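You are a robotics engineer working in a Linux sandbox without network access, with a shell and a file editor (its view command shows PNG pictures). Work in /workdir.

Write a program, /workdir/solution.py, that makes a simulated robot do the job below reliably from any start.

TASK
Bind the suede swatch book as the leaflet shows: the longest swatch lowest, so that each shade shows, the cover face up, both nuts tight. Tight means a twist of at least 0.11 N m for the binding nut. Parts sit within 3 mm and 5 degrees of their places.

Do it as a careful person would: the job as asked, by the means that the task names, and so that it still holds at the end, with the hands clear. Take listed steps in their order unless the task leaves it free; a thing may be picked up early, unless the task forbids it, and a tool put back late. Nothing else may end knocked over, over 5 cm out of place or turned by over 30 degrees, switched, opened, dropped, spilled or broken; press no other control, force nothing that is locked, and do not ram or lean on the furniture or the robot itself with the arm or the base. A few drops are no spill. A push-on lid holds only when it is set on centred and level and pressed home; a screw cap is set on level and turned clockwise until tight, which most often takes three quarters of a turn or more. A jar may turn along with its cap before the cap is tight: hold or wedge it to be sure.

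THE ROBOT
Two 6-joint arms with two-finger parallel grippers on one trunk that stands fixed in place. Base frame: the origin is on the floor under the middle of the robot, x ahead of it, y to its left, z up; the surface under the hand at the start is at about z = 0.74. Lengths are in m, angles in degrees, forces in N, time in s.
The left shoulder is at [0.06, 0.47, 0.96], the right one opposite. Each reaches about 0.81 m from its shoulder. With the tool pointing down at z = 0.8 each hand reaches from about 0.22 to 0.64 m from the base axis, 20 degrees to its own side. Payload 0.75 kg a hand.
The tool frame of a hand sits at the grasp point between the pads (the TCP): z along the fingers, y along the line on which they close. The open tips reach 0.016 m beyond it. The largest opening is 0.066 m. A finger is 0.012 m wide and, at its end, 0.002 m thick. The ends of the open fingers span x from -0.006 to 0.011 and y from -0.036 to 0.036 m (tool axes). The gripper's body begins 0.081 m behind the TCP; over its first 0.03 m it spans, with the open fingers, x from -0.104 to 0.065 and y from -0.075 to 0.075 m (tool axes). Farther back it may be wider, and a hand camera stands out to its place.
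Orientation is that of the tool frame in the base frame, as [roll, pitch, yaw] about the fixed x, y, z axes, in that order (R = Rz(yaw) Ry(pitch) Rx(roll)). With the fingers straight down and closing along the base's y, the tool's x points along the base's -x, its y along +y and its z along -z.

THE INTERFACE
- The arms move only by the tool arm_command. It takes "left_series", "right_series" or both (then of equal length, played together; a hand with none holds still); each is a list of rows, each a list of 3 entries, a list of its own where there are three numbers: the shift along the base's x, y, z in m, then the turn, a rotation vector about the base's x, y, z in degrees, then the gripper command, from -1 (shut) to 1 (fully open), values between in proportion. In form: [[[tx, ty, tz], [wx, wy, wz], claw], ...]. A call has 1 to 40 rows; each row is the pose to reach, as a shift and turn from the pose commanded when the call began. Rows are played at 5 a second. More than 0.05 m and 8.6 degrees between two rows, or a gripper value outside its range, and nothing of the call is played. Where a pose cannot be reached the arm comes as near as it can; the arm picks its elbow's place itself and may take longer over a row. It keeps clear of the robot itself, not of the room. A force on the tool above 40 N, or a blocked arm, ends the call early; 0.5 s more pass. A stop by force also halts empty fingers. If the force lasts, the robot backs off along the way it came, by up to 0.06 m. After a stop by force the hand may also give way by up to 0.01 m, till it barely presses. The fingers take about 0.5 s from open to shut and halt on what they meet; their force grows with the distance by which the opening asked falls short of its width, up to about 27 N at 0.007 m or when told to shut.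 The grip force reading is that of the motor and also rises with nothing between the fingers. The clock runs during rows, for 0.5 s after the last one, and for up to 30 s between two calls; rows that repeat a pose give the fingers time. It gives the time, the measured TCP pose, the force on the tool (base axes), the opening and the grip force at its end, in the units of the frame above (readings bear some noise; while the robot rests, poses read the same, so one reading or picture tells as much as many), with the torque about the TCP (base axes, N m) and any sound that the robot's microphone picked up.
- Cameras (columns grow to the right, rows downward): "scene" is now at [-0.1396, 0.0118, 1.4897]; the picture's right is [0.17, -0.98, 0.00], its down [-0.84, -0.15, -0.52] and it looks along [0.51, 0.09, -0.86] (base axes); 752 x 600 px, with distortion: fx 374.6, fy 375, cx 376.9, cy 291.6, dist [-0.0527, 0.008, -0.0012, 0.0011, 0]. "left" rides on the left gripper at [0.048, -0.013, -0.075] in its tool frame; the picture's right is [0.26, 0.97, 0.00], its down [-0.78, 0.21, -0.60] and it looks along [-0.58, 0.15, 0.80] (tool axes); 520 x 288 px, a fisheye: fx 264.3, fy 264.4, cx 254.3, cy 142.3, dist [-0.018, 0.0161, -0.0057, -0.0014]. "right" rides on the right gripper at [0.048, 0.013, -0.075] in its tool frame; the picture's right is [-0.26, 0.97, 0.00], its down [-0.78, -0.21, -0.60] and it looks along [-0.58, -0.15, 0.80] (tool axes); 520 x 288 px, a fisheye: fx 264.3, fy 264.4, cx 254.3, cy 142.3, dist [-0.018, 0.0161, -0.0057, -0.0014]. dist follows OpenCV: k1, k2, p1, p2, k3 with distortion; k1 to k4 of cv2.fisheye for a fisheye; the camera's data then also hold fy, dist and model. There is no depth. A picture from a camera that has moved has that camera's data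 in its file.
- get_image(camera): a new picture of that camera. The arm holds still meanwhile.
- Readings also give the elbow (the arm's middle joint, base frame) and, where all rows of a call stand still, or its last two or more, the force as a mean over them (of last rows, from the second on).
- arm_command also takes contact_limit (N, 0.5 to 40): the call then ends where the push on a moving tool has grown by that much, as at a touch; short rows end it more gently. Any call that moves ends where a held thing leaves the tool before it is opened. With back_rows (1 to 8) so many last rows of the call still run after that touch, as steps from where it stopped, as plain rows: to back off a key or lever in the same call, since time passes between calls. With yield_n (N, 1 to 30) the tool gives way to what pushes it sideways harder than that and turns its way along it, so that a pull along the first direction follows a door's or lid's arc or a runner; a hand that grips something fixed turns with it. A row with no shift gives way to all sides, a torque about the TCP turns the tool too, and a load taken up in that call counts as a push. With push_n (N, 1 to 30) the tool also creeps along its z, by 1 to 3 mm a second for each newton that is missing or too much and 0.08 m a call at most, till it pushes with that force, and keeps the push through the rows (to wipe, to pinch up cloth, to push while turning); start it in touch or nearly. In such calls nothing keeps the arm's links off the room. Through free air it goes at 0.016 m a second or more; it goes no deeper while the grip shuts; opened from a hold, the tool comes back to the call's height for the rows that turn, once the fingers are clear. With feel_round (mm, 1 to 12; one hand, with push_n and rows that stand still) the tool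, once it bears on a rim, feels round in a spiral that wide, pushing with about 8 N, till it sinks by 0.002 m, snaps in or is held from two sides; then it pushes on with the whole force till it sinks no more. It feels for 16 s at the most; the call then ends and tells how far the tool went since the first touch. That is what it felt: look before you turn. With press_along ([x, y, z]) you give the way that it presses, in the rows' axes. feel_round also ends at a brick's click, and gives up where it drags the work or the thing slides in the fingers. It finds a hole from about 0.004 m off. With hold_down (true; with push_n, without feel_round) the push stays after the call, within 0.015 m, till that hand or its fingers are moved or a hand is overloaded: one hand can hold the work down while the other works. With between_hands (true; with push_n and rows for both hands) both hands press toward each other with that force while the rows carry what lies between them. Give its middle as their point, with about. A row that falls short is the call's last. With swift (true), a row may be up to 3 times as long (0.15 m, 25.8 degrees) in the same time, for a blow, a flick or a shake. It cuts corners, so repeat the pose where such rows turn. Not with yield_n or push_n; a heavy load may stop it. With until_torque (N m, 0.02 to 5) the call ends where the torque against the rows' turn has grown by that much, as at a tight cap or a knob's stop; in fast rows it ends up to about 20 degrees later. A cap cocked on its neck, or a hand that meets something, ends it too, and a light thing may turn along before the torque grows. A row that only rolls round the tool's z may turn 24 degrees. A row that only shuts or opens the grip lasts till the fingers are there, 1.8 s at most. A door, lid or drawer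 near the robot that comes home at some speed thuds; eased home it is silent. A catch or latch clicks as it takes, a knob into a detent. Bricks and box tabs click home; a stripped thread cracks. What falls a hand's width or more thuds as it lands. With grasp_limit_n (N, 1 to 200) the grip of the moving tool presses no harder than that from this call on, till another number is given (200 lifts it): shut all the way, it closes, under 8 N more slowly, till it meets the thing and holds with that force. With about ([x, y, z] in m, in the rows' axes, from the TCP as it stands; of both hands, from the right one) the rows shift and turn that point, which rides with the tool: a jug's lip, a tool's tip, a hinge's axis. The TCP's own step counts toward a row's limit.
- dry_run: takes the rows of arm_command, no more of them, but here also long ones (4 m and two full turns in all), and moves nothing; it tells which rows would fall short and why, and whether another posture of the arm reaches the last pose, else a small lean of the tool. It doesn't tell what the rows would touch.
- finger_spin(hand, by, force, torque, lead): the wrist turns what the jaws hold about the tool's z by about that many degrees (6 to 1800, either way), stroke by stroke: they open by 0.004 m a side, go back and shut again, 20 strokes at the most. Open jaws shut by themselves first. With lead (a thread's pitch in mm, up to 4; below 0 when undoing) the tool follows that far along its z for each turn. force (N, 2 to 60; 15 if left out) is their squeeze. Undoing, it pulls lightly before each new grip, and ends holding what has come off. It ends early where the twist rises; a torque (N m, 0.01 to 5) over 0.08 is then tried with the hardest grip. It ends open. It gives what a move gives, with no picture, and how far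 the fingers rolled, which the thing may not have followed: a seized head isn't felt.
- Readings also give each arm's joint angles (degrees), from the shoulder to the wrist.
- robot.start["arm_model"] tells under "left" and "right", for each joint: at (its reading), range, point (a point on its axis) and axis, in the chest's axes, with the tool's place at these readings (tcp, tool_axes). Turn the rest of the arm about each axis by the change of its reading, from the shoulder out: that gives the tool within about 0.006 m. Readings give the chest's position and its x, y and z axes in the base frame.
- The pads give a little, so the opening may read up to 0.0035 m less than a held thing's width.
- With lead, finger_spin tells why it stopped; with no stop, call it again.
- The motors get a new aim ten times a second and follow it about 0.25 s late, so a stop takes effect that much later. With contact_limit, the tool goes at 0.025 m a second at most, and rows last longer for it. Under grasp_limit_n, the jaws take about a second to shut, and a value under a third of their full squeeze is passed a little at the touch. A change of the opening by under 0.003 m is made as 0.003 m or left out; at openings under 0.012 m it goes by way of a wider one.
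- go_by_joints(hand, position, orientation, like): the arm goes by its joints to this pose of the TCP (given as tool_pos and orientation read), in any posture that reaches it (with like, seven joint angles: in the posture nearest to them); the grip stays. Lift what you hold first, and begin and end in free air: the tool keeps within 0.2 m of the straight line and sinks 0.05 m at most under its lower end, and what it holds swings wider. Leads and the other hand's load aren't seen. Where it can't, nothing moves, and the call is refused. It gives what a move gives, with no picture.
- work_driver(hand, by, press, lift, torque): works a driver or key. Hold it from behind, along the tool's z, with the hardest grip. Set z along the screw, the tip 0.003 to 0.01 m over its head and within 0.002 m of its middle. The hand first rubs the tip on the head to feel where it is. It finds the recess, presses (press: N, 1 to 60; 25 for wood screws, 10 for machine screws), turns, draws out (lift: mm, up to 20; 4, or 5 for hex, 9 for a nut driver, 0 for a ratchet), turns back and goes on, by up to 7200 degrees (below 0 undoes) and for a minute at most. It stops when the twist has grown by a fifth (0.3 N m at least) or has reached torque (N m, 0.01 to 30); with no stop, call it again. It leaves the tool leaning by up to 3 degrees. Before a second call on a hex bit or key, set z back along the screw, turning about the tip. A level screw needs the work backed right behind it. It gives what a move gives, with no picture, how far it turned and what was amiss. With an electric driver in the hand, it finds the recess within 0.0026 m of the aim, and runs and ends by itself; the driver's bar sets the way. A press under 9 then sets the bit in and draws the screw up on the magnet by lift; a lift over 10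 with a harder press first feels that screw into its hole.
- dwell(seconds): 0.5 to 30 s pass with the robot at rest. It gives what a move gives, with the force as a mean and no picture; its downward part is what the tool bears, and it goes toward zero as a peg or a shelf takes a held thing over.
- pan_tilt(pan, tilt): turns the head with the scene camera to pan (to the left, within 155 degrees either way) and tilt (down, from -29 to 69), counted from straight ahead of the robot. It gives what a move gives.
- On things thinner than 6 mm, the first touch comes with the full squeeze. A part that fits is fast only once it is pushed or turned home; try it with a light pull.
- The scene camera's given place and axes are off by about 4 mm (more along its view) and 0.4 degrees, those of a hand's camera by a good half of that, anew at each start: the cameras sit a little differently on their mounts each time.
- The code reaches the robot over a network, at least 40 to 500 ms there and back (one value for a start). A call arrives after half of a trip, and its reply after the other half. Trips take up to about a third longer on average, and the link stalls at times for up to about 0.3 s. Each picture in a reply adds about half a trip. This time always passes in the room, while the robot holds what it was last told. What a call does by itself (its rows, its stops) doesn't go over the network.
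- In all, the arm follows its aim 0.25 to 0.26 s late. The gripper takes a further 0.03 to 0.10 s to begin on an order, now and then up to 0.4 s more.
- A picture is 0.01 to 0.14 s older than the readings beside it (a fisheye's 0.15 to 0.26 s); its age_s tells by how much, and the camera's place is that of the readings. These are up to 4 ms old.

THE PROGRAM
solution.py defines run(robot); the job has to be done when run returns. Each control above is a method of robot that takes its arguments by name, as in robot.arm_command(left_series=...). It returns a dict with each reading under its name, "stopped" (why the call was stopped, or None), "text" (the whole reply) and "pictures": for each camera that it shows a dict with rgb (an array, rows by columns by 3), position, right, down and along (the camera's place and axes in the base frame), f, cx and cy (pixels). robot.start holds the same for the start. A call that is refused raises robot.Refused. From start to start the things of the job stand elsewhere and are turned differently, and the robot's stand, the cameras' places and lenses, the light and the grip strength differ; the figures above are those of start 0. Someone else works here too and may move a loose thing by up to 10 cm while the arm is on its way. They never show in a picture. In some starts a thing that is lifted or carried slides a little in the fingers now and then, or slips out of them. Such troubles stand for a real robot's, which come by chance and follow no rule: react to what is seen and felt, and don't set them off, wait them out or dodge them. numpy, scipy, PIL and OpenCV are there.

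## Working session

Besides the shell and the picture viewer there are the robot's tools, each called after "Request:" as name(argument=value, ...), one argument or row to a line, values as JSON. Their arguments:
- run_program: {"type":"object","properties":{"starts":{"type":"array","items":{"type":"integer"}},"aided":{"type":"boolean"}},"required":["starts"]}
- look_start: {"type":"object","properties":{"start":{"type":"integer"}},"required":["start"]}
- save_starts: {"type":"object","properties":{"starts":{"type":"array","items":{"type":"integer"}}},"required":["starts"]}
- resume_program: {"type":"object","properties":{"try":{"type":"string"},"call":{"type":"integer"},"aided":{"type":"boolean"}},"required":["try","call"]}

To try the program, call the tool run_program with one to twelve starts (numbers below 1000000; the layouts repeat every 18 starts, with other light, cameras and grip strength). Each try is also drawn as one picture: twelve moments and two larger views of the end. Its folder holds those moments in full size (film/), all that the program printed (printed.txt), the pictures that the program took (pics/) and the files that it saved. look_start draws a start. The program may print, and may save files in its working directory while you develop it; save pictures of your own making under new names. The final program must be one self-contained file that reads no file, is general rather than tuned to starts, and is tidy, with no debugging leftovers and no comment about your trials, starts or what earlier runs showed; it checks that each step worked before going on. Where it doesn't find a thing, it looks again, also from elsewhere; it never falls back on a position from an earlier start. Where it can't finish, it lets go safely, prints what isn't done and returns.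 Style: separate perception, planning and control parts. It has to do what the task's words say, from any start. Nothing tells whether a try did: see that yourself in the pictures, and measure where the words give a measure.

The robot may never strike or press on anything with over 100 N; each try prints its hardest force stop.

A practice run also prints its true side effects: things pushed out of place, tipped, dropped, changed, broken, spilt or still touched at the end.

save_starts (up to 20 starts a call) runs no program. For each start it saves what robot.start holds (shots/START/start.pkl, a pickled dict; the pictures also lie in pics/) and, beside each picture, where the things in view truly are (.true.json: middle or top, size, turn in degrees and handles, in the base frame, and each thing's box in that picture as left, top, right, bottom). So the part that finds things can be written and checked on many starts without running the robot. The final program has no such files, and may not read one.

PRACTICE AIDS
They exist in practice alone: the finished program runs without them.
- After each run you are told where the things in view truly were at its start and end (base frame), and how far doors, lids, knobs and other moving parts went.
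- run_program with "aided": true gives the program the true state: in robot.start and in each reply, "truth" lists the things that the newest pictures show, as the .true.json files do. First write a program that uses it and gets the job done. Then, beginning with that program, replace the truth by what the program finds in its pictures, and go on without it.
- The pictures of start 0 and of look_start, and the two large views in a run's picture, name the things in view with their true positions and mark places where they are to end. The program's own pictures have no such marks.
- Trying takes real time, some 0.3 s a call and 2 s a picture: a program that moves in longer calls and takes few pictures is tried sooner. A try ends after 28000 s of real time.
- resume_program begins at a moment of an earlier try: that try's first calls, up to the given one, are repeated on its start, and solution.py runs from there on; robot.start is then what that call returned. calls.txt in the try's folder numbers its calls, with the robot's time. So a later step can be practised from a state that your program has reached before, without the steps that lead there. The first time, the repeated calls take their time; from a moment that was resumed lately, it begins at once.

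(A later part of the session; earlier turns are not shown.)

View /tmp/a.png

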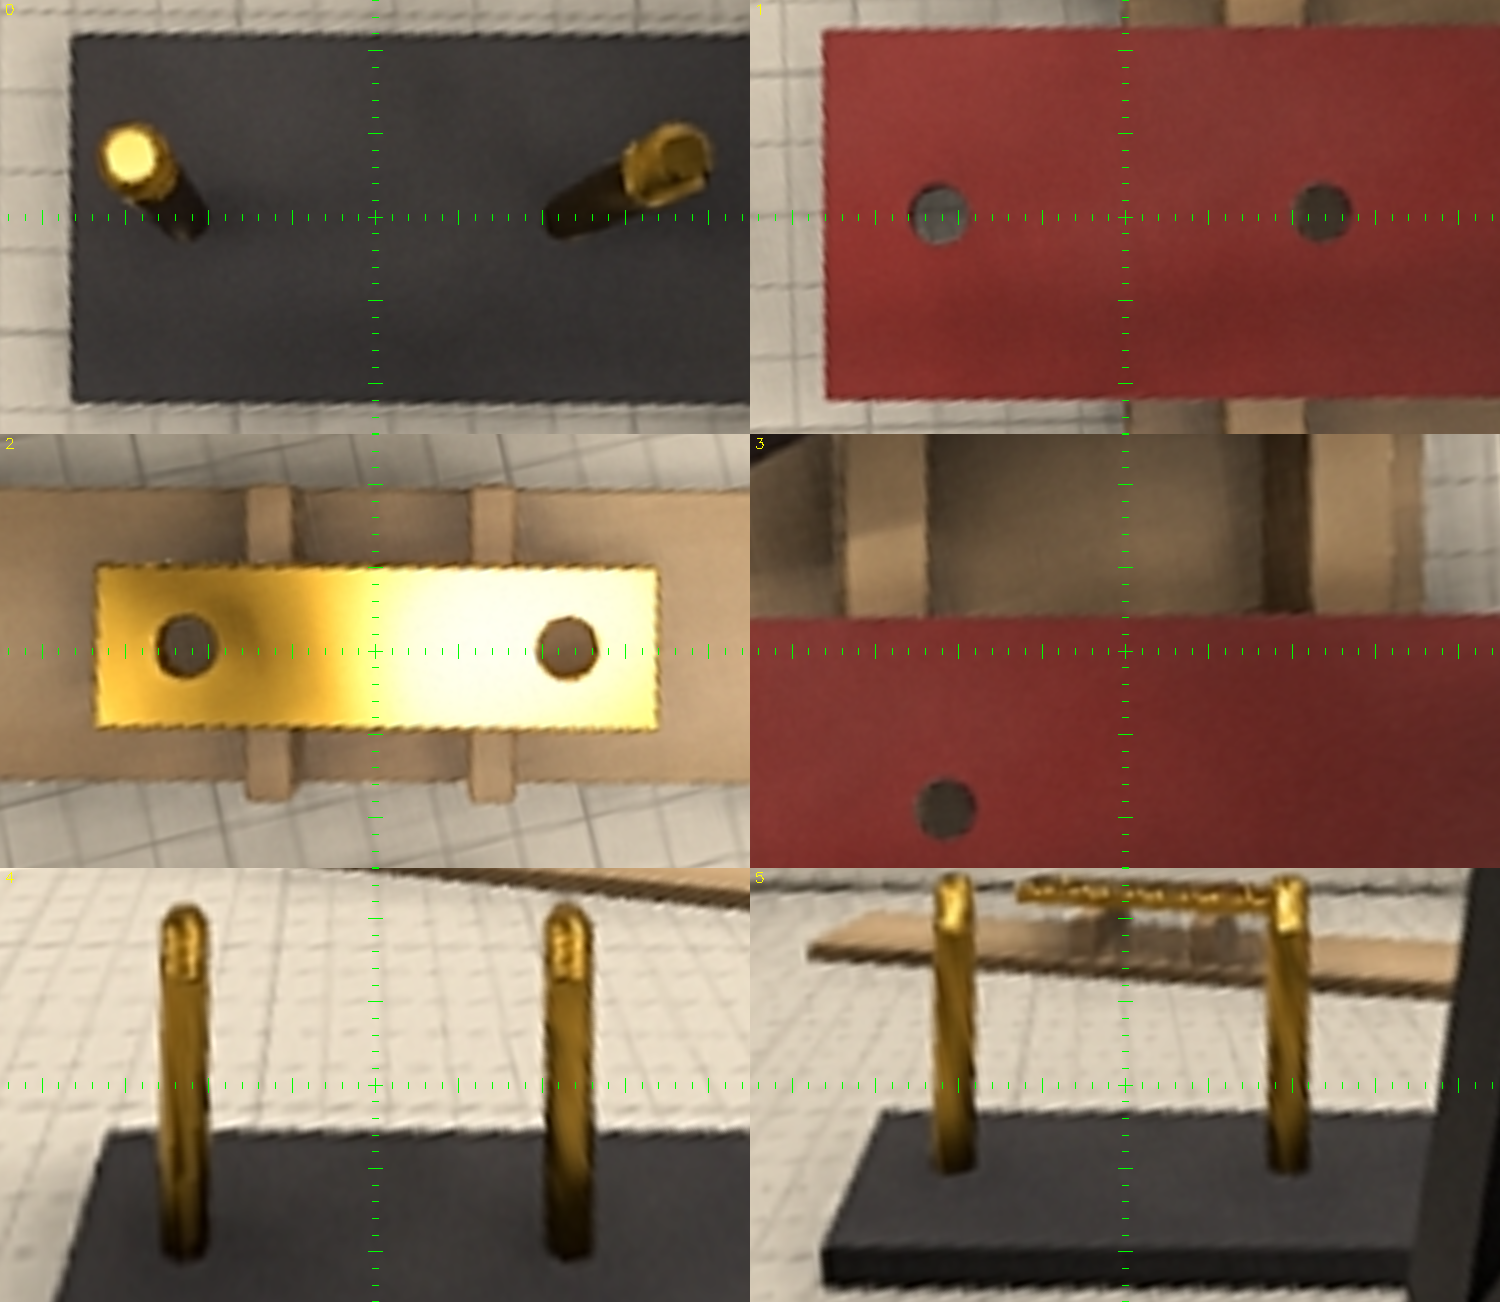

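```bash
cd /workdir && ls -la . src dev runs && cat src/a_geometry.py
```

```text
.:
total 60
drwxr-xr-x  8 agent agent  4096 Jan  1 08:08 .
drwxr-xr-x 22 root  root   4096 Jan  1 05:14 ..
drwxr-xr-x  2 agent agent  4096 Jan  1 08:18 dev
drwxr-xr-x  2 agent agent  4096 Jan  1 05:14 pics
drwxr-xr-x 11 agent agent  4096 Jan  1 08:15 runs
drwxr-xr-x 20 agent agent  4096 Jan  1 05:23 shots
-rw-r--r--  1 agent agent 27579 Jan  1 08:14 solution.py
drwxr-xr-x  2 agent agent  4096 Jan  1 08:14 src
drwxr-xr-x  3 agent agent  4096 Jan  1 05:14 start0

dev:
total 332
drwxr-xr-x 2 agent agent  4096 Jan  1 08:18 .
drwxr-xr-x 8 agent agent  4096 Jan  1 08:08 ..
-rw-r--r-- 1 agent agent  1581 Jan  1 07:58 base.py
-rw-r--r-- 1 agent agent  5873 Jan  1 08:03 cam.py
-rw-r--r-- 1 agent agent   475 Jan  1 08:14 hook.py
-rw-r--r-- 1 agent agent 88801 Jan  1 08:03 k1.pkl
-rw-r--r-- 1 agent agent 88801 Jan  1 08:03 k3.pkl
-rw-r--r-- 1 agent agent 88801 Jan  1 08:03 k7.pkl
-rw-r--r-- 1 agent agent   954 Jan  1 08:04 kin.py
-rw-r--r-- 1 agent agent  1429 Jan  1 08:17 lib.py
-rw-r--r-- 1 agent agent   810 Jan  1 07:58 t1.py
-rw-r--r-- 1 agent agent  1316 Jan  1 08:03 t2.py
-rw-r--r-- 1 agent agent  2048 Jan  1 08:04 t3.py
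-rw-r--r-- 1 agent agent   732 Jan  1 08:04 t4.py
-rw-r--r-- 1 agent agent  1195 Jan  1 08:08 t5.py
-rw-r--r-- 1 agent agent  1415 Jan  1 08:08 t6.py
-rw-r--r-- 1 agent agent   918 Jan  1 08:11 t7.py
-rw-r--r-- 1 agent agent   600 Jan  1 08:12 t8.py
-rw-r--r-- 1 agent agent  1630 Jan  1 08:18 t9.py

runs:
total 44
drwxr-xr-x 11 agent agent 4096 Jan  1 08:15 .
drwxr-xr-x  8 agent agent 4096 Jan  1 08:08 ..
drwxr-xr-x  3 agent agent 4096 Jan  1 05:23 002_start1
drwxr-xr-x  4 agent agent 4096 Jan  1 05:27 003_start0
drwxr-xr-x  4 agent agent 4096 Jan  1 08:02 004_start1
drwxr-xr-x  4 agent agent 4096 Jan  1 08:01 004_start3
drwxr-xr-x  4 agent agent 4096 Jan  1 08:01 004_start7
drwxr-xr-x  4 agent agent 4096 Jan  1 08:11 005_start3
drwxr-xr-x  4 agent agent 4096 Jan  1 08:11 005_start7
drwxr-xr-x  4 agent agent 4096 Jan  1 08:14 006_start3
drwxr-xr-x  4 agent agent 4096 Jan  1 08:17 007_start3

src:
total 40
drwxr-xr-x 2 agent agent  4096 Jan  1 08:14 .
drwxr-xr-x 8 agent agent  4096 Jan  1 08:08 ..
-rw-r--r-- 1 agent agent  5931 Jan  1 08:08 a_geometry.py
-rw-r--r-- 1 agent agent 12833 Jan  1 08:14 b_camera.py
-rw-r--r-- 1 agent agent  7092 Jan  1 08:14 k_arm.py
import numpy as np
import cv2
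from scipy.spatial.transform import Rotation

MAT_Z = 0.74                 # the mat's top in the world frame, which is tied to the mat's grid
GRID = 0.01                  # pitch of that grid; every fifth line is bold


# ======================================================================================
# Geometry
# ======================================================================================

def turn(vector):
    return cv2.Rodrigues(np.asarray(vector, float))[0]


def turn_of(matrix):
    return Rotation.from_matrix(matrix).as_rotvec()


def about(axis, angle):
    """Rotation matrices about x, y or z (axis 0, 1 or 2), for one angle or an array of them."""
    angle = np.asarray(angle, float)
    i, j = (axis + 1) % 3, (axis + 2) % 3
    out = np.zeros(angle.shape + (3, 3))
    out[..., axis, axis] = 1
    out[..., i, i] = out[..., j, j] = np.cos(angle)
    out[..., j, i] = np.sin(angle)
    out[..., i, j] = -np.sin(angle)
    return out


def pose(rotation=np.eye(3), position=(0, 0, 0)):
    rotation, position = np.asarray(rotation, float), np.asarray(position, float)
    out = np.zeros(np.broadcast_shapes(rotation.shape[:-2], position.shape[:-1]) + (4, 4))
    out[..., :3, :3], out[..., :3, 3], out[..., 3, 3] = rotation, position, 1
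    return out


def flat_pose(x, y, z, yaw):
    x, y, z, yaw = np.broadcast_arrays(x, y, z, yaw)
    return pose(about(2, yaw), np.stack([x, y, z], -1))


def shift(x=0.0, y=0.0, z=0.0):
    return pose(position=(x, y, z))


def inverse(frame):
    return np.linalg.inv(frame)


def apply(frame, points):
    return np.asarray(points, float) @ np.swapaxes(frame[..., :3, :3], -1, -2) + (
        frame[:3, 3] if frame.ndim == 2 else frame[..., None, :3, 3])


def nudged(frame, step):
    """The frame shifted by step[:3] and turned about its origin by step[3:], in the outer axes."""
    return pose(turn(step[3:]) @ frame[:3, :3], frame[:3, 3] + step[:3])


def gap(target, frame):
    """The step that takes frame to target."""
    return np.concatenate([target[:3, 3] - frame[:3, 3], turn_of(target[:3, :3] @ frame[:3, :3].T)])


def yaw_of(frame):
    return np.arctan2(frame[..., 1, 0], frame[..., 0, 0])


def tilt_of(frame):
    return np.arccos(np.clip(abs(frame[2, 2]), 0, 1))


def wrap(angle):
    return (angle + np.pi) % (2 * np.pi) - np.pi


def orthonormal(matrix):
    u, _, vt = np.linalg.svd(np.asarray(matrix, float))
    return u @ vt


class Kinematics:
    """One arm: waist, shoulder, elbow and a ball wrist. Joint angles are in radians."""

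    JOINTS = [0, 1, 3, 4, 5, 6]

    def __init__(self, model, chest):
        at = np.radians(model['at'])[self.JOINTS]
        points = np.array(model['point'])[self.JOINTS] + chest
        axes = np.array(model['axis'])[self.JOINTS]
        tool = orthonormal(np.array(model['tool_axes']).T)
        self.range = np.radians(model['range'])[self.JOINTS]
        self.shoulder = points[1]
        upper, fore = points[2] - points[1], points[4] - points[2]
        self.upper, self.fore = np.linalg.norm(upper), np.linalg.norm(fore)
        self.hand = np.linalg.norm(np.array(model['tcp']) + chest - points[4])
        self.sign = np.array([np.sign(axes[0, 2]), 1, 1, np.sign(axes[3] @ fore), 1,
                              np.sign(axes[5] @ tool[:, 2])])
        ahead = np.cross(axes[1], [0, 0, 1])
        self.crook = np.arctan2(upper @ ahead, upper[2]) - at[1]
        self.flange = np.eye(3)
        self.flange = self.chain(at)[0][:3, :3].T @ tool

    def chain(self, joints):
        """The tool's pose, and each joint's axis and a point on it."""
        q = joints * self.sign
        waist = about(2, q[0])
        elbow = self.shoulder + waist @ about(1, q[1] + self.crook)[:, 2] * self.upper
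        fore = waist @ about(1, q[1] + q[2])
        wrist = elbow + fore[:, 2] * self.fore
        rolled = fore @ about(2, q[3])
        hand = rolled @ about(1, q[4]) @ about(2, q[5])
        axes = np.array([waist[:, 2], waist[:, 1], waist[:, 1], fore[:, 2], rolled[:, 1], hand[:, 2]])
        points = np.array([self.shoulder, self.shoulder, elbow, wrist, wrist, wrist])
        return pose(hand @ self.flange, wrist + hand[:, 2] * self.hand), axes * self.sign[:, None], points

    def forward(self, joints):
        return self.chain(joints)[0]

    def jacobian(self, joints, point):
        _, axes, points = self.chain(joints)
        return np.vstack([np.cross(axes, point - points).T, axes.T])

    def solve(self, tool):
        """Joint angles for tool poses, elbow up; out of reach, the arm comes out straight."""
        hand = tool[..., :3, :3] @ self.flange.T
        arm = tool[..., :3, 3] - hand[..., :, 2] * self.hand - self.shoulder
        waist = np.arctan2(arm[..., 1], arm[..., 0])
        radius = np.hypot(arm[..., 0], arm[..., 1])
        bend = np.arccos(np.clip((radius ** 2 + arm[..., 2] ** 2 - self.upper ** 2 - self.fore ** 2)
                                 / (2 * self.upper * self.fore), -1, 1))
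        upper = np.arctan2(radius, arm[..., 2]) - np.arctan2(self.fore * np.sin(bend),
                                                             self.upper + self.fore * np.cos(bend))
        rest = np.swapaxes(about(2, waist) @ about(1, upper + bend), -1, -2) @ hand
        return self.sign * np.stack([waist, upper - self.crook, bend + self.crook,
                                     np.arctan2(rest[..., 1, 2], rest[..., 0, 2]),
                                     np.arccos(np.clip(rest[..., 2, 2], -1, 1)),
                                     np.arctan2(rest[..., 2, 1], -rest[..., 2, 0])], -1)

    def margin(self, joints):
        """How far postures are from the joints' limits, a straight elbow and a straight wrist."""
        low = self.range[:, 0].copy()
        low[2], low[4] = self.crook + np.radians(6), np.radians(12)
        return np.minimum(joints - low, self.range[:, 1] - joints).min(-1)
```

```bash
cd /workdir && cat src/b_camera.py
```

```text
# ======================================================================================
# Perception: cameras, the mat's grid, and where the hands truly are
# ======================================================================================

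class View:
    """A picture with its lens and its camera's pose (x right, y down, z along the view)."""

    def __init__(self, picture):
        self.rgb = picture['rgb']
        self.focal = np.array([picture['f'], picture.get('fy', picture['f'])])
        self.centre = np.array([picture['cx'], picture['cy']])
        self.dist = np.asarray(picture['dist'], float)
        self.fisheye = picture['model'] == 'fisheye'
        axes = orthonormal(np.stack([picture['right'], picture['down'], picture['along']], 1))
        self.pose = pose(axes, picture['position'])
        self.smooth = cv2.GaussianBlur(self.rgb.astype(np.float32), (0, 0), 0.6)
        self.hidden = np.zeros(self.rgb.shape[:2], np.uint8)
        self.fixed = False

    def _bend(self, angle):
        k, s = self.dist, angle * angle
        return angle * (1 + s * (k[0] + s * (k[1] + s * (k[2] + s * k[3]))))

    def _distort(self, flat):
        k, x, y = self.dist, flat[..., 0], flat[..., 1]
        s = np.minimum(x * x + y * y, 3.0)
        g = 1 + s * (k[0] + s * (k[1] + s * k[4]))
        return np.stack([x * g + 2 * k[2] * x * y + k[3] * (s + 2 * x * x),
                         y * g + k[2] * (s + 2 * y * y) + 2 * k[3] * x * y], -1)

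    def image_of(self, local):
        """Pixels of points that are given in the camera's frame."""
        if self.fisheye:
            radius = np.hypot(local[..., 0], local[..., 1]) + 1e-12
            angle = np.minimum(np.arctan2(radius, local[..., 2]), 1.45)
            flat = local[..., :2] * (self._bend(angle) / radius)[..., None]
        else:
            flat = self._distort(local[..., :2] / np.maximum(local[..., 2:], 1e-3))
        return flat * self.focal + self.centre

    def pixels(self, points):
        return self.image_of((np.asarray(points, float) - self.pose[:3, 3]) @ self.pose[:3, :3])

    def rays(self, pixels):
        """Unit directions of pixels in the camera's frame."""
        seen = (np.asarray(pixels, float) - self.centre) / self.focal
        if self.fisheye:
            bent = np.hypot(seen[..., 0], seen[..., 1]) + 1e-12
            angle = bent.copy()
            for _ in range(6):
                angle += bent - self._bend(angle)
            return np.concatenate([seen * (np.sin(angle) / bent)[..., None], np.cos(angle)[..., None]], -1)
        flat = seen.copy()
        for _ in range(10):
            flat += seen - self._distort(flat)
        rays = np.concatenate([flat, np.ones(flat.shape[:-1] + (1,))], -1)
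        return rays / np.linalg.norm(rays, axis=-1, keepdims=True)

    def on_level(self, pixels, z):
        rays = self.rays(pixels) @ self.pose[:3, :3].T
        return self.pose[:3, 3] + rays * ((z - self.pose[2, 3]) / np.minimum(rays[..., 2:], -1e-3))

    def sample(self, pixels, image=None):
        image = self.smooth if image is None else image
        where = np.asarray(pixels, np.float32).reshape(-1, 2)
        count = len(where)
        where = np.concatenate([where, np.zeros((-count % 256 + 256, 2), np.float32)]).reshape(-1, 256, 2)
        values = cv2.remap(image, where, None, cv2.INTER_LINEAR, borderMode=cv2.BORDER_REPLICATE)
        return values.reshape((-1,) + image.shape[2:])[:count].reshape(np.shape(pixels)[:-1] + image.shape[2:])

    def shows(self, pixels, border=2):
        """Which pixels lie in the picture and clear of what is known to be in the way."""
        height, width = self.hidden.shape
        u, v = pixels[..., 0], pixels[..., 1]
        inside = (u > border) & (u < width - 1 - border) & (v > border) & (v < height - 1 - border)
        return inside & (self.sample(pixels, self.hidden) == 0)


def grid_lines(rgb):
    """Points on thin dark lines over a pale ground: their pixels, directions and strengths."""
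    level = np.log(cv2.GaussianBlur(rgb.astype(np.float32).mean(2), (0, 0), 0.9) + 4)
    gx, gy = (cv2.Sobel(level, cv2.CV_32F, a, 1 - a, ksize=1) / 2 for a in (1, 0))
    xx, yy = (cv2.Sobel(level, cv2.CV_32F, a, 2 - a, ksize=1) for a in (2, 0))
    xy = cv2.Sobel(level, cv2.CV_32F, 1, 1, ksize=3) / 4
    root = np.hypot((xx - yy) / 2, xy)
    across, along = (xx + yy) / 2 + root, (xx + yy) / 2 - root
    angle = 0.5 * np.arctan2(2 * xy, xx - yy)
    nx, ny = np.cos(angle), np.sin(angle)
    offset = -(gx * nx + gy * ny) / np.maximum(across, 1e-6)
    soft = cv2.GaussianBlur(rgb, (0, 0), 1.2).astype(np.float32)
    box = np.ones((7, 7), np.uint8)
    darkest, palest = cv2.erode(level, box), cv2.dilate(level, box)
    colour = cv2.dilate((soft.max(2) - soft.min(2)) / (soft.max(2) + 1), box)
    line = ((across > 0.006) & (np.abs(along) < 0.4 * across) & (np.abs(offset * nx) < 0.55)
            & (np.abs(offset * ny) < 0.55) & (palest - darkest < 0.42) & (darkest > np.log(52)) & (colour < 0.3))
    line[:3] = line[-3:] = line[:, :3] = line[:, -3:] = False
    v, u = np.nonzero(line)
    cos2, sin2 = (cv2.GaussianBlur((np.maximum(across, 0) * f(2 * angle)).astype(np.float32), (0, 0), 1.0)[v, u]
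                  for f in (np.cos, np.sin))
    normal = 0.5 * np.arctan2(sin2, cos2)
    return (np.stack([u + (offset * nx)[v, u], v + (offset * ny)[v, u]], 1),
            np.stack([np.sin(normal), -np.cos(normal)], 1), across[v, u])


def grid_fix(view, loose):
    """The camera's pose from the mat's grid, up to whole squares, starting from view.pose.

    The fit begins on a few squares and spreads as far as its own certainty allows. It returns
    the pose, its covariance and, per axis, the strength of each of five neighbouring lines.
    """
    start = view.pose
    pixels, heading, strength = grid_lines(view.rgb)
    rays = view.rays(pixels)
    steep = -(rays @ start[:3, :3].T)[:, 2]
    keep = (steep > 0.4) & (steep ** 2 * view.focal[0] * GRID / (start[2, 3] - MAT_Z) > 5.5)
    pixels, heading, strength, rays = pixels[keep], heading[keep], strength[keep], rays[keep]
    if len(pixels) < 200:
        return None
    every = np.arange(len(pixels))
    flat = view.on_level(pixels, MAT_Z)[:, :2]
    run = np.abs(view.on_level(pixels + 0.5 * heading, MAT_Z)[:, :2] - flat)
    axis = np.argmin(run, 1)
    trust = (run.min(1) < 0.5 * run.max(1)) * np.minimum(strength / 0.025, 1)
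    wave = trust * np.exp(2j * np.pi * flat[every, axis] / GRID)
    seeds = flat[::max(1, len(flat) // 150)]
    near = np.linalg.norm(seeds[:, None] - flat[None], axis=2) < 1.5 * GRID
    phases = np.stack([near @ (wave * (axis == a)) for a in (0, 1)], 1)
    merit = np.abs(phases).min(1)
    prior = np.diag(1 / np.array([0.05, 0.05] + ([0.008] + [0.06] * 3 if loose else [0.002] + [0.012] * 3)) ** 2)
    best, best_share = None, 0.35
    for _ in range(4):
        seed = np.argmax(merit)
        if merit[seed] < 8 or best_share > 0.7:
            break
        merit[np.linalg.norm(seeds - seeds[seed], axis=1) < 2.5 * GRID] = 0
        camera = shift(*(-np.angle(phases[seed]) / (2 * np.pi) * GRID)) @ start
        used, spread = near[seed], np.full(len(pixels), GRID / 7)
        for step in range(14):
            way = rays @ camera[:3, :3].T
            down, height = np.maximum(-way[:, 2:], 0.1), camera[2, 3] - MAT_Z
            slope = way[every, axis] / down[:, 0]
            place = camera[axis, 3] + height * slope
            miss = place - np.round(place / GRID) * GRID
            lever = np.eye(3)[axis] + np.eye(3)[2] * slope[:, None]
            scale = view.focal[0] / np.linalg.norm(height * lever / down, axis=1)
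            jacobian = np.concatenate([lever, np.cross(way, height * lever / down)], 1)
            if step >= 2:
                spread = 3 * np.sqrt(((jacobian @ cover) * jacobian).sum(1))
                used = used | (spread < GRID / 7)
            weight = used * trust / (1 + (miss * scale / (0.5 + spread * scale)) ** 2) ** 2
            weighted = jacobian * (weight * (scale / 0.4) ** 2)[:, None]
            cover = np.linalg.inv(weighted.T @ jacobian + prior)
            camera = nudged(camera, -cover @ (weighted.T @ miss + prior @ gap(camera, start)))
        agree = (weight > 0) & (np.abs(miss * scale) < 0.6)
        share = agree.sum() / max(1, (trust > 0).sum())
        if share > best_share and min((agree & (axis == a)).sum() for a in (0, 1)) > 80:
            number = np.round(place / GRID).astype(int) % 5
            groups = [[strength[agree & (axis == a) & (number == n)] for n in range(5)] for a in (0, 1)]
            bold = np.array([[np.median(g) if len(g) > 8 else 0 for g in row] for row in groups])
            best, best_share = (camera, cover, bold), share
    return best


class Lattice:
    """Settles the whole squares that a grid fix leaves open, for both arms alike."""

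    def __init__(self):
        self.bold = None

    def place(self, camera, cover, bold, expected, calibration):
        """The camera's pose in the world frame, or None if the fix can't be trusted."""
        back = inverse(calibration.mount)
        miss = (camera @ back - expected @ back)[:2, 3]
        squares = np.round(miss / GRID)
        ranked = np.sort(bold, 1)
        clear = bool((ranked[:, 0] > 0).all() and (ranked[:, -1] > 1.2 * ranked[:, -2]).all())
        if self.bold is None and clear:
            self.bold = bold.argmax(1) - squares
        if clear:
            phase = bold.argmax(1) - self.bold
            squares = phase + 5 * np.round((miss / GRID - phase) / 5)
        camera = shift(*(-squares * GRID)) @ camera
        off = gap(camera @ back, expected @ back)
        if len(calibration.fixes) < 3:
            return camera if clear else None
        near = np.abs(off[:3]).max() < (0.008 if clear else 0.004) and np.linalg.norm(off[3:]) < 0.035
        return camera if near else None


class Calibration:
    """What lies between one arm's readings and the truth, learnt from fixes on the grid.

    Its values: six joint offsets, the camera's shift and turn on its mount, and the shift
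    and yaw of the robot in the world frame.
    """

    SPREAD = np.array([0.02, 0.02, 0.03, 0.06, 0.06, 0.1] + [0.0025] * 3 + [0.006] * 3 + [0.02] * 3 + [0.03])
    NOISE = np.array([0.0006] * 3 + [0.002] * 3)

    def __init__(self, kinematics, mount):
        self.kinematics, self.read_mount = kinematics, mount
        self.mean, self.spread = np.zeros(16), self.SPREAD.copy()
        self.values = np.zeros(16)
        self.fixes = []
        self.local = np.eye(4)

    @property
    def mount(self):
        return nudged(self.read_mount, self.values[6:12])

    @property
    def stand(self):
        return flat_pose(*self.values[12:])

    def _camera(self, joints):
        return self.stand @ self.kinematics.forward(joints + self.values[:6]) @ self.mount

    def tool(self, joints):
        return self.local @ self.stand @ self.kinematics.forward(joints + self.values[:6])

    def camera(self, joints):
        return self.local @ self._camera(joints)

    def joints(self, tool):
        """The readings at which the tool truly has the given poses."""
        joints = self.kinematics.solve(inverse(self.local @ self.stand) @ tool) - self.values[:6]
        return wrap(joints)

    def add(self, joints, camera, cover):
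        information = np.linalg.inv(cover + np.diag(self.NOISE ** 2))
        self.fixes = [fix for fix in self.fixes if np.abs(fix[0] - joints).max() > 0.06][-40:]
        self.fixes.append((joints, camera, information))
        for _ in range(3 if len(self.fixes) < 6 else 1):
            normal = np.diag(1 / self.spread ** 2)
            pull = (self.mean - self.values) / self.spread ** 2
            stand, mount = self.stand, self.mount
            for at, seen, weight in self.fixes:
                tool = self.kinematics.forward(at + self.values[:6])
                model = stand @ tool @ mount
                jacobian = np.zeros((6, 16))
                jacobian[:, :6] = np.kron(np.eye(2), stand[:3, :3]) @ self.kinematics.jacobian(
                    at + self.values[:6], (tool @ mount)[:3, 3])
                jacobian[:, 6:12] = np.kron(np.eye(2), (stand @ tool)[:3, :3])
                jacobian[:3, 12:15] = np.eye(3)
                jacobian[:, 15] = *np.cross([0, 0, 1], model[:3, 3] - stand[:3, 3]), 0, 0, 1
                miss = gap(seen, model)
                weight = weight / (1 + miss @ weight @ miss / 100)
                normal += jacobian.T @ weight @ jacobian
                pull += jacobian.T @ weight @ miss
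            self.values = self.values + np.linalg.solve(normal, pull)
        model = self._camera(joints)
        noise = np.diag(self.NOISE ** 2)
        self.local = nudged(model, noise @ information @ gap(camera, model)) @ inverse(model)
```

```bash
cd /workdir && cat src/k_arm.py dev/hook.py dev/lib.py; tail -n 80 solution.py
```

```text
# ======================================================================================
# Control: one arm
# ======================================================================================

class Arm:
    """Moves one arm in the world frame, allowing for the sag and the friction of its joints."""

    OPENING = 0.066

    def __init__(self, robot, side, lattice):
        self.robot, self.side, self.lattice = robot, side, lattice
        start = robot.start
        self.kin = Kinematics(start['arm_model'][side], np.array(start['chest position']))
        self._read(start)
        self.calibration = Calibration(self.kin, inverse(self.kin.forward(self.joints))
                                       @ View(start['pictures'][side]).pose)
        self.bias = np.zeros(6)
        self.aim = self.joints + self._lag(self.joints, 0)
        self.claw = 1.0

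    # ---- state

    def _read(self, reply):
        self.reply = reply
        joints = np.radians(reply[self.side + '_joint angles'])[Kinematics.JOINTS]
        read = pose(Rotation.from_euler('xyz', reply[self.side + '_orientation'], degrees=True).as_matrix(),
                    reply[self.side + '_tool_pos'])
        self.joints = self._refined(joints, read, np.eye(4))
        self.width = reply[self.side + '_grip_width']
        self.force = np.array(reply[self.side + '_wrist_force'])

    def _refined(self, joints, read, mount):
        model = self.kin.forward(joints) @ mount
        weighted = self.kin.jacobian(joints, model[:3, 3]).T * np.repeat([50.0, 1.0], 3)
        normal = weighted @ self.kin.jacobian(joints, model[:3, 3]) + 0.5 * np.eye(6)
        return joints + np.linalg.solve(normal, weighted @ gap(read, model))

    @property
    def tool(self):
        return self.calibration.tool(self.joints)

    def _lag(self, joints, heading):
        """How far the aim has to lie beyond joints that move the given ways (-1, 0 or 1)."""
        reach = np.linalg.norm(self.kin.forward(joints)[:2, 3] - self.kin.shoulder[:2])
        sag = np.array([0, -0.4 - 1.55 * reach, -0.42, 0, -0.1, 0])
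        play = np.array([0.22, 1.55 * reach, 0.3, 0.16, 0.17, 0.3])
        return np.radians(sag + play * heading) + self.bias

    def reaches(self, tool, margin=np.radians(2)):
        joints = self.calibration.joints(tool)
        return np.minimum(self.kin.margin(joints), self.kin.margin(joints + self.calibration.values[:6])) > margin

    # ---- commands

    def _play(self, aims, **options):
        """Plays joint aims as rows of the tool; says why the arm stopped early, or None."""
        before, aimed = self.joints, self.aim
        for first in range(0, len(aims), 40):
            origin = self.kin.forward(self.aim)
            steps = [gap(self.kin.forward(aim), origin) for aim in aims[first:first + 40]]
            rows = [[step[:3].tolist(), np.degrees(step[3:]).tolist(), self.claw] for step in steps]
            self._read(self.robot.arm_command(**{self.side + '_series': rows}, **options))
            self.aim = aims[first:first + 40][-1]
            if self.reply['stopped']:
                self.aim = self.joints + self._lag(self.joints, 0)
                return self.reply['stopped']
        heading = np.sign(self.aim - (aims[-4] if len(aims) > 3 else aimed))
        slid = (self.joints - before) * heading > np.radians(0.15)
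        surprise = self.aim - self.joints - self._lag(self.joints, heading)
        self.bias += np.where(slid, 0.5 * np.clip(surprise, -0.01, 0.01), 0)
        return None

    def follow(self, path, **options):
        """Takes the joints through the readings in path, one a row; a NaN leaves a joint's aim alone."""
        aims, aim, last = [], self.aim, self.joints
        for joints in path:
            idle = np.isnan(joints)
            joints = np.where(idle, last, joints)
            aim = np.where(idle | (joints == last), aim, joints + self._lag(joints, np.sign(joints - last)))
            aims.append(aim)
            last = joints
        return self._play(aims + aims[-1:], **options)

    def _spaced(self, at, step, angle):
        """Joints at(s) for s up to 1, close enough for rows of the given length and turn."""
        tools = [self.kin.forward(at(s)) for s in np.linspace(0, 1, 13)]
        moves = np.array([gap(b, a) for a, b in zip(tools, tools[1:])])
        count = 12 * max(np.linalg.norm(moves[:, :3], axis=1).max() / step,
                         np.linalg.norm(moves[:, 3:], axis=1).max() / np.radians(angle))
        count = int(np.ceil(max(count, 1)))
        return [at((i + 1) / count) for i in range(count)]

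    def line(self, target, step=0.012, **options):
        """Moves the tool along a straight line."""
        start = self.tool
        way = gap(target, start)
        return self.follow(self._spaced(lambda s: self.calibration.joints(nudged(start, way * s)), step, 3), **options)

    def swing(self, target, step=0.03):
        """Moves to a far pose by the joints, keeping the tool's height between that of both ends."""
        first, last = self.joints, self.calibration.joints(target)
        low, high = self.tool[2, 3], target[2, 3]

        def at(s):
            tool = self.calibration.tool(first + (last - first) * s)
            rise = max(0.0, low + (high - low) * s - tool[2, 3])
            return self.calibration.joints(shift(z=rise) @ tool)
        return self.follow(self._spaced(at, step, 6))

    def settle(self, target, within=0.001, tries=4):
        """Repeats short moves until the tool rests at the target."""
        for _ in range(tries):
            miss = gap(target, self.tool)
            if np.linalg.norm(miss[:3]) < within and np.linalg.norm(miss[3:]) < np.radians(1.2):
                return True
            goal = self.calibration.joints(target)
            lever = np.linalg.norm(self.kin.jacobian(goal, target[:3, 3]) * [[1], [1], [1], [.03], [.03], [.03]], axis=0)
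            idle = np.abs(goal - self.joints) * lever < within / 3
            self.follow([np.where(idle, np.nan, self.joints + (goal - self.joints) * s) for s in (0.4, 0.75, 1)])
        return False

    def jaws(self, width, force=None):
        self.claw = float(np.clip(2 * width / self.OPENING - 1, -1, 1))
        options = {} if force is None else {'grasp_limit_n': force}
        self._play([self.aim] * 2, **options)

    def look(self, fix=True):
        """A picture from the hand, placed in the world frame; a fix on the grid improves the calibration."""
        view = View(self.robot.get_image(camera=self.side)['pictures'][self.side])
        self.joints = self._refined(self.joints, view.pose, self.calibration.read_mount)
        view.pose = self.calibration.camera(self.joints)
        if fix:
            found = grid_fix(view, loose=len(self.calibration.fixes) < 3)
            camera = found and self.lattice.place(*found, view.pose, self.calibration)
            if camera is not None:
                self.calibration.add(self.joints, camera, found[1])
                view.pose, view.fixed = self.calibration.camera(self.joints), True
        return view

import pickle
LOG=[]
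_look=Arm.look
def look(self,*a,**k):
    v=_look(self,*a,**k); LOG.append(('view',self.side,{x:y for x,y in v.__dict__.items() if x!='smooth'},self.tool,self.width,self.reply['time'])); return v
Arm.look=look
def save(): pickle.dump(LOG,open('log.pkl','wb'))
def hand(x,y,z,yaw,lean=0):
    "yaw: direction of the camera side; lean: away from the camera"
    return pose(about(2,np.radians(yaw))@about(1,np.radians(-lean))@np.diag([1.,-1,-1]),(x,y,z))
import glob,pickle,sys,json
for f in sorted(glob.glob('/workdir/src/[a-y]_*.py')): exec(compile(open(f).read(),f,'exec'))
np.set_printoptions(precision=2,suppress=True,linewidth=220,sign=' ',floatmode='fixed')
rp=lambda r,s: pose(Rotation.from_euler('xyz',r[s+'_orientation'],degrees=True).as_matrix(),r[s+'_tool_pos'])
def mkview(d):
    v=View.__new__(View); v.__dict__.update(d); v.smooth=cv2.GaussianBlur(v.rgb.astype(np.float32),(0,0),0.6); return v
def views(path):
    return [(mkview(e[2]),)+tuple(e[3:])+(e[1],) for e in pickle.load(open(path,'rb')) if e[0]=='view']
def sheet(ims,cols,path='/tmp/a.png',labels=None):
    ims=[np.ascontiguousarray(i[:,:,::-1]) for i in ims]
    for k,i in enumerate(ims): cv2.putText(i,str(labels[k] if labels is not None else k),(4,14),0,0.5,(0,255,255),1)
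    ims+=[ims[0]*0]*(-len(ims)%cols)
    cv2.imwrite(path,np.vstack([np.hstack(ims[i:i+cols]) for i in range(0,len(ims),cols)]))
def ortho(v,frame,half,res=0.0001):
    "resample the picture on the xy plane of frame"
    xs=np.arange(-half[0],half[0],res); ys=np.arange(half[1],-half[1],-res)
    X,Y=np.meshgrid(xs,ys); px=v.pixels(apply(frame,np.stack([X,Y,0*X],-1).reshape(-1,3))).reshape(X.shape+(2,)).astype(np.float32)
    return cv2.remap(v.rgb,px,None,cv2.INTER_CUBIC)
def crop(v,u,vv,h=30,z=7):
    return cv2.resize(cv2.getRectSubPix(v.rgb,(2*h,2*h),(float(u),float(vv))),None,fx=z,fy=z,interpolation=cv2.INTER_CUBIC)
    def _spaced(self, at, step, angle):
        """Joints at(s) for s up to 1, close enough for rows of the given length and turn."""
        tools = [self.kin.forward(at(s)) for s in np.linspace(0, 1, 13)]
        moves = np.array([gap(b, a) for a, b in zip(tools, tools[1:])])
        count = 12 * max(np.linalg.norm(moves[:, :3], axis=1).max() / step,
                         np.linalg.norm(moves[:, 3:], axis=1).max() / np.radians(angle))
        count = int(np.ceil(max(count, 1)))
        return [at((i + 1) / count) for i in range(count)]

    def line(self, target, step=0.012, **options):
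        """Moves the tool along a straight line."""
        start = self.tool
        way = gap(target, start)
        return self.follow(self._spaced(lambda s: self.calibration.joints(nudged(start, way * s)), step, 3), **options)

    def swing(self, target, step=0.03):
        """Moves to a far pose by the joints, keeping the tool's height between that of both ends."""
        first, last = self.joints, self.calibration.joints(target)
        low, high = self.tool[2, 3], target[2, 3]

        def at(s):
            tool = self.calibration.tool(first + (last - first) * s)
            rise = max(0.0, low + (high - low) * s - tool[2, 3])
            return self.calibration.joints(shift(z=rise) @ tool)
        return self.follow(self._spaced(at, step, 6))

    def settle(self, target, within=0.001, tries=4):
        """Repeats short moves until the tool rests at the target."""
        for _ in range(tries):
            miss = gap(target, self.tool)
            if np.linalg.norm(miss[:3]) < within and np.linalg.norm(miss[3:]) < np.radians(1.2):
                return True
            goal = self.calibration.joints(target)
            lever = np.linalg.norm(self.kin.jacobian(goal, target[:3, 3]) * [[1], [1], [1], [.03], [.03], [.03]], axis=0)
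            idle = np.abs(goal - self.joints) * lever < within / 3
            self.follow([np.where(idle, np.nan, self.joints + (goal - self.joints) * s) for s in (0.4, 0.75, 1)])
        return False

    def jaws(self, width, force=None):
        self.claw = float(np.clip(2 * width / self.OPENING - 1, -1, 1))
        options = {} if force is None else {'grasp_limit_n': force}
        self._play([self.aim] * 2, **options)

    def look(self, fix=True):
        """A picture from the hand, placed in the world frame; a fix on the grid improves the calibration."""
        view = View(self.robot.get_image(camera=self.side)['pictures'][self.side])
        self.joints = self._refined(self.joints, view.pose, self.calibration.read_mount)
        view.pose = self.calibration.camera(self.joints)
        if fix:
            found = grid_fix(view, loose=len(self.calibration.fixes) < 3)
            camera = found and self.lattice.place(*found, view.pose, self.calibration)
            if camera is not None:
                self.calibration.add(self.joints, camera, found[1])
                view.pose, view.fixed = self.calibration.camera(self.joints), True
        return view

import pickle
LOG=[]
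_look=Arm.look
def look(self,*a,**k):
    v=_look(self,*a,**k); LOG.append(('view',self.side,{x:y for x,y in v.__dict__.items() if x!='smooth'},self.tool,self.width,self.reply['time'])); return v
Arm.look=look
def save(): pickle.dump(LOG,open('log.pkl','wb'))
def hand(x,y,z,yaw,lean=0):
    "yaw: direction of the camera side; lean: away from the camera"
    return pose(about(2,np.radians(yaw))@about(1,np.radians(-lean))@np.diag([1.,-1,-1]),(x,y,z))
def run(robot):
    lat=Lattice(); L,R=Arm(robot,'left',lat),Arm(robot,'right',lat)
    R.swing(hand(.25,-.4,1.0,180))
    def go(a,T):
        a.swing(T); v=a.look(); g=gap(T,a.tool); a.settle(T); g2=gap(T,a.tool); print(v.fixed,(g[:3]*1000).round(1),(g2[:3]*1000).round(1),np.degrees(g2[3:]).round(1))
    try:
        go(L,hand(.36,.17,.86,180)); go(L,hand(.42,.14,.85,90,25)); go(L,hand(.42,.16,.85,-90,20)); go(L,hand(.36,.13,.84,180,-15))
        for T in (hand(.382,.104,.80,90,28),hand(.382,.104,.79,90,28),hand(.382,.104,.79,90,0),hand(.382,.104,.79,90,-25),hand(.40,.128,.81,180,-40),hand(.41,.128,.805,180,-30),hand(.382,.10,.85,180,0),hand(.382,.104,.80,-90,25),hand(.382,.104,.85,-90,25),hand(.52,.091,.85,-103,25),hand(.52,.091,.785,-103,25),hand(.52,.091,.85,-103,25),
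             hand(.29,.12,.84,180,0),hand(.29,.12,.775,180,0),hand(.29,.12,.775,180,25),hand(.29,.12,.775,180,-30),hand(.29,.12,.84,90,25),hand(.393,.334,.84,88,28),hand(.393,.334,.785,88,28),hand(.393,.334,.84,88,28)):
            go(L,T); L.look()
        for w in (0.045,0.02,0.0,0.066): L.jaws(w); L.look()
        go(L,hand(.36,.15,.86,180,0))
        go(R,hand(.34,-.08,.88,-90,-25)); R.look(); go(R,hand(.35,-.06,.92,-90,-45)); R.look()
    finally: save()
```

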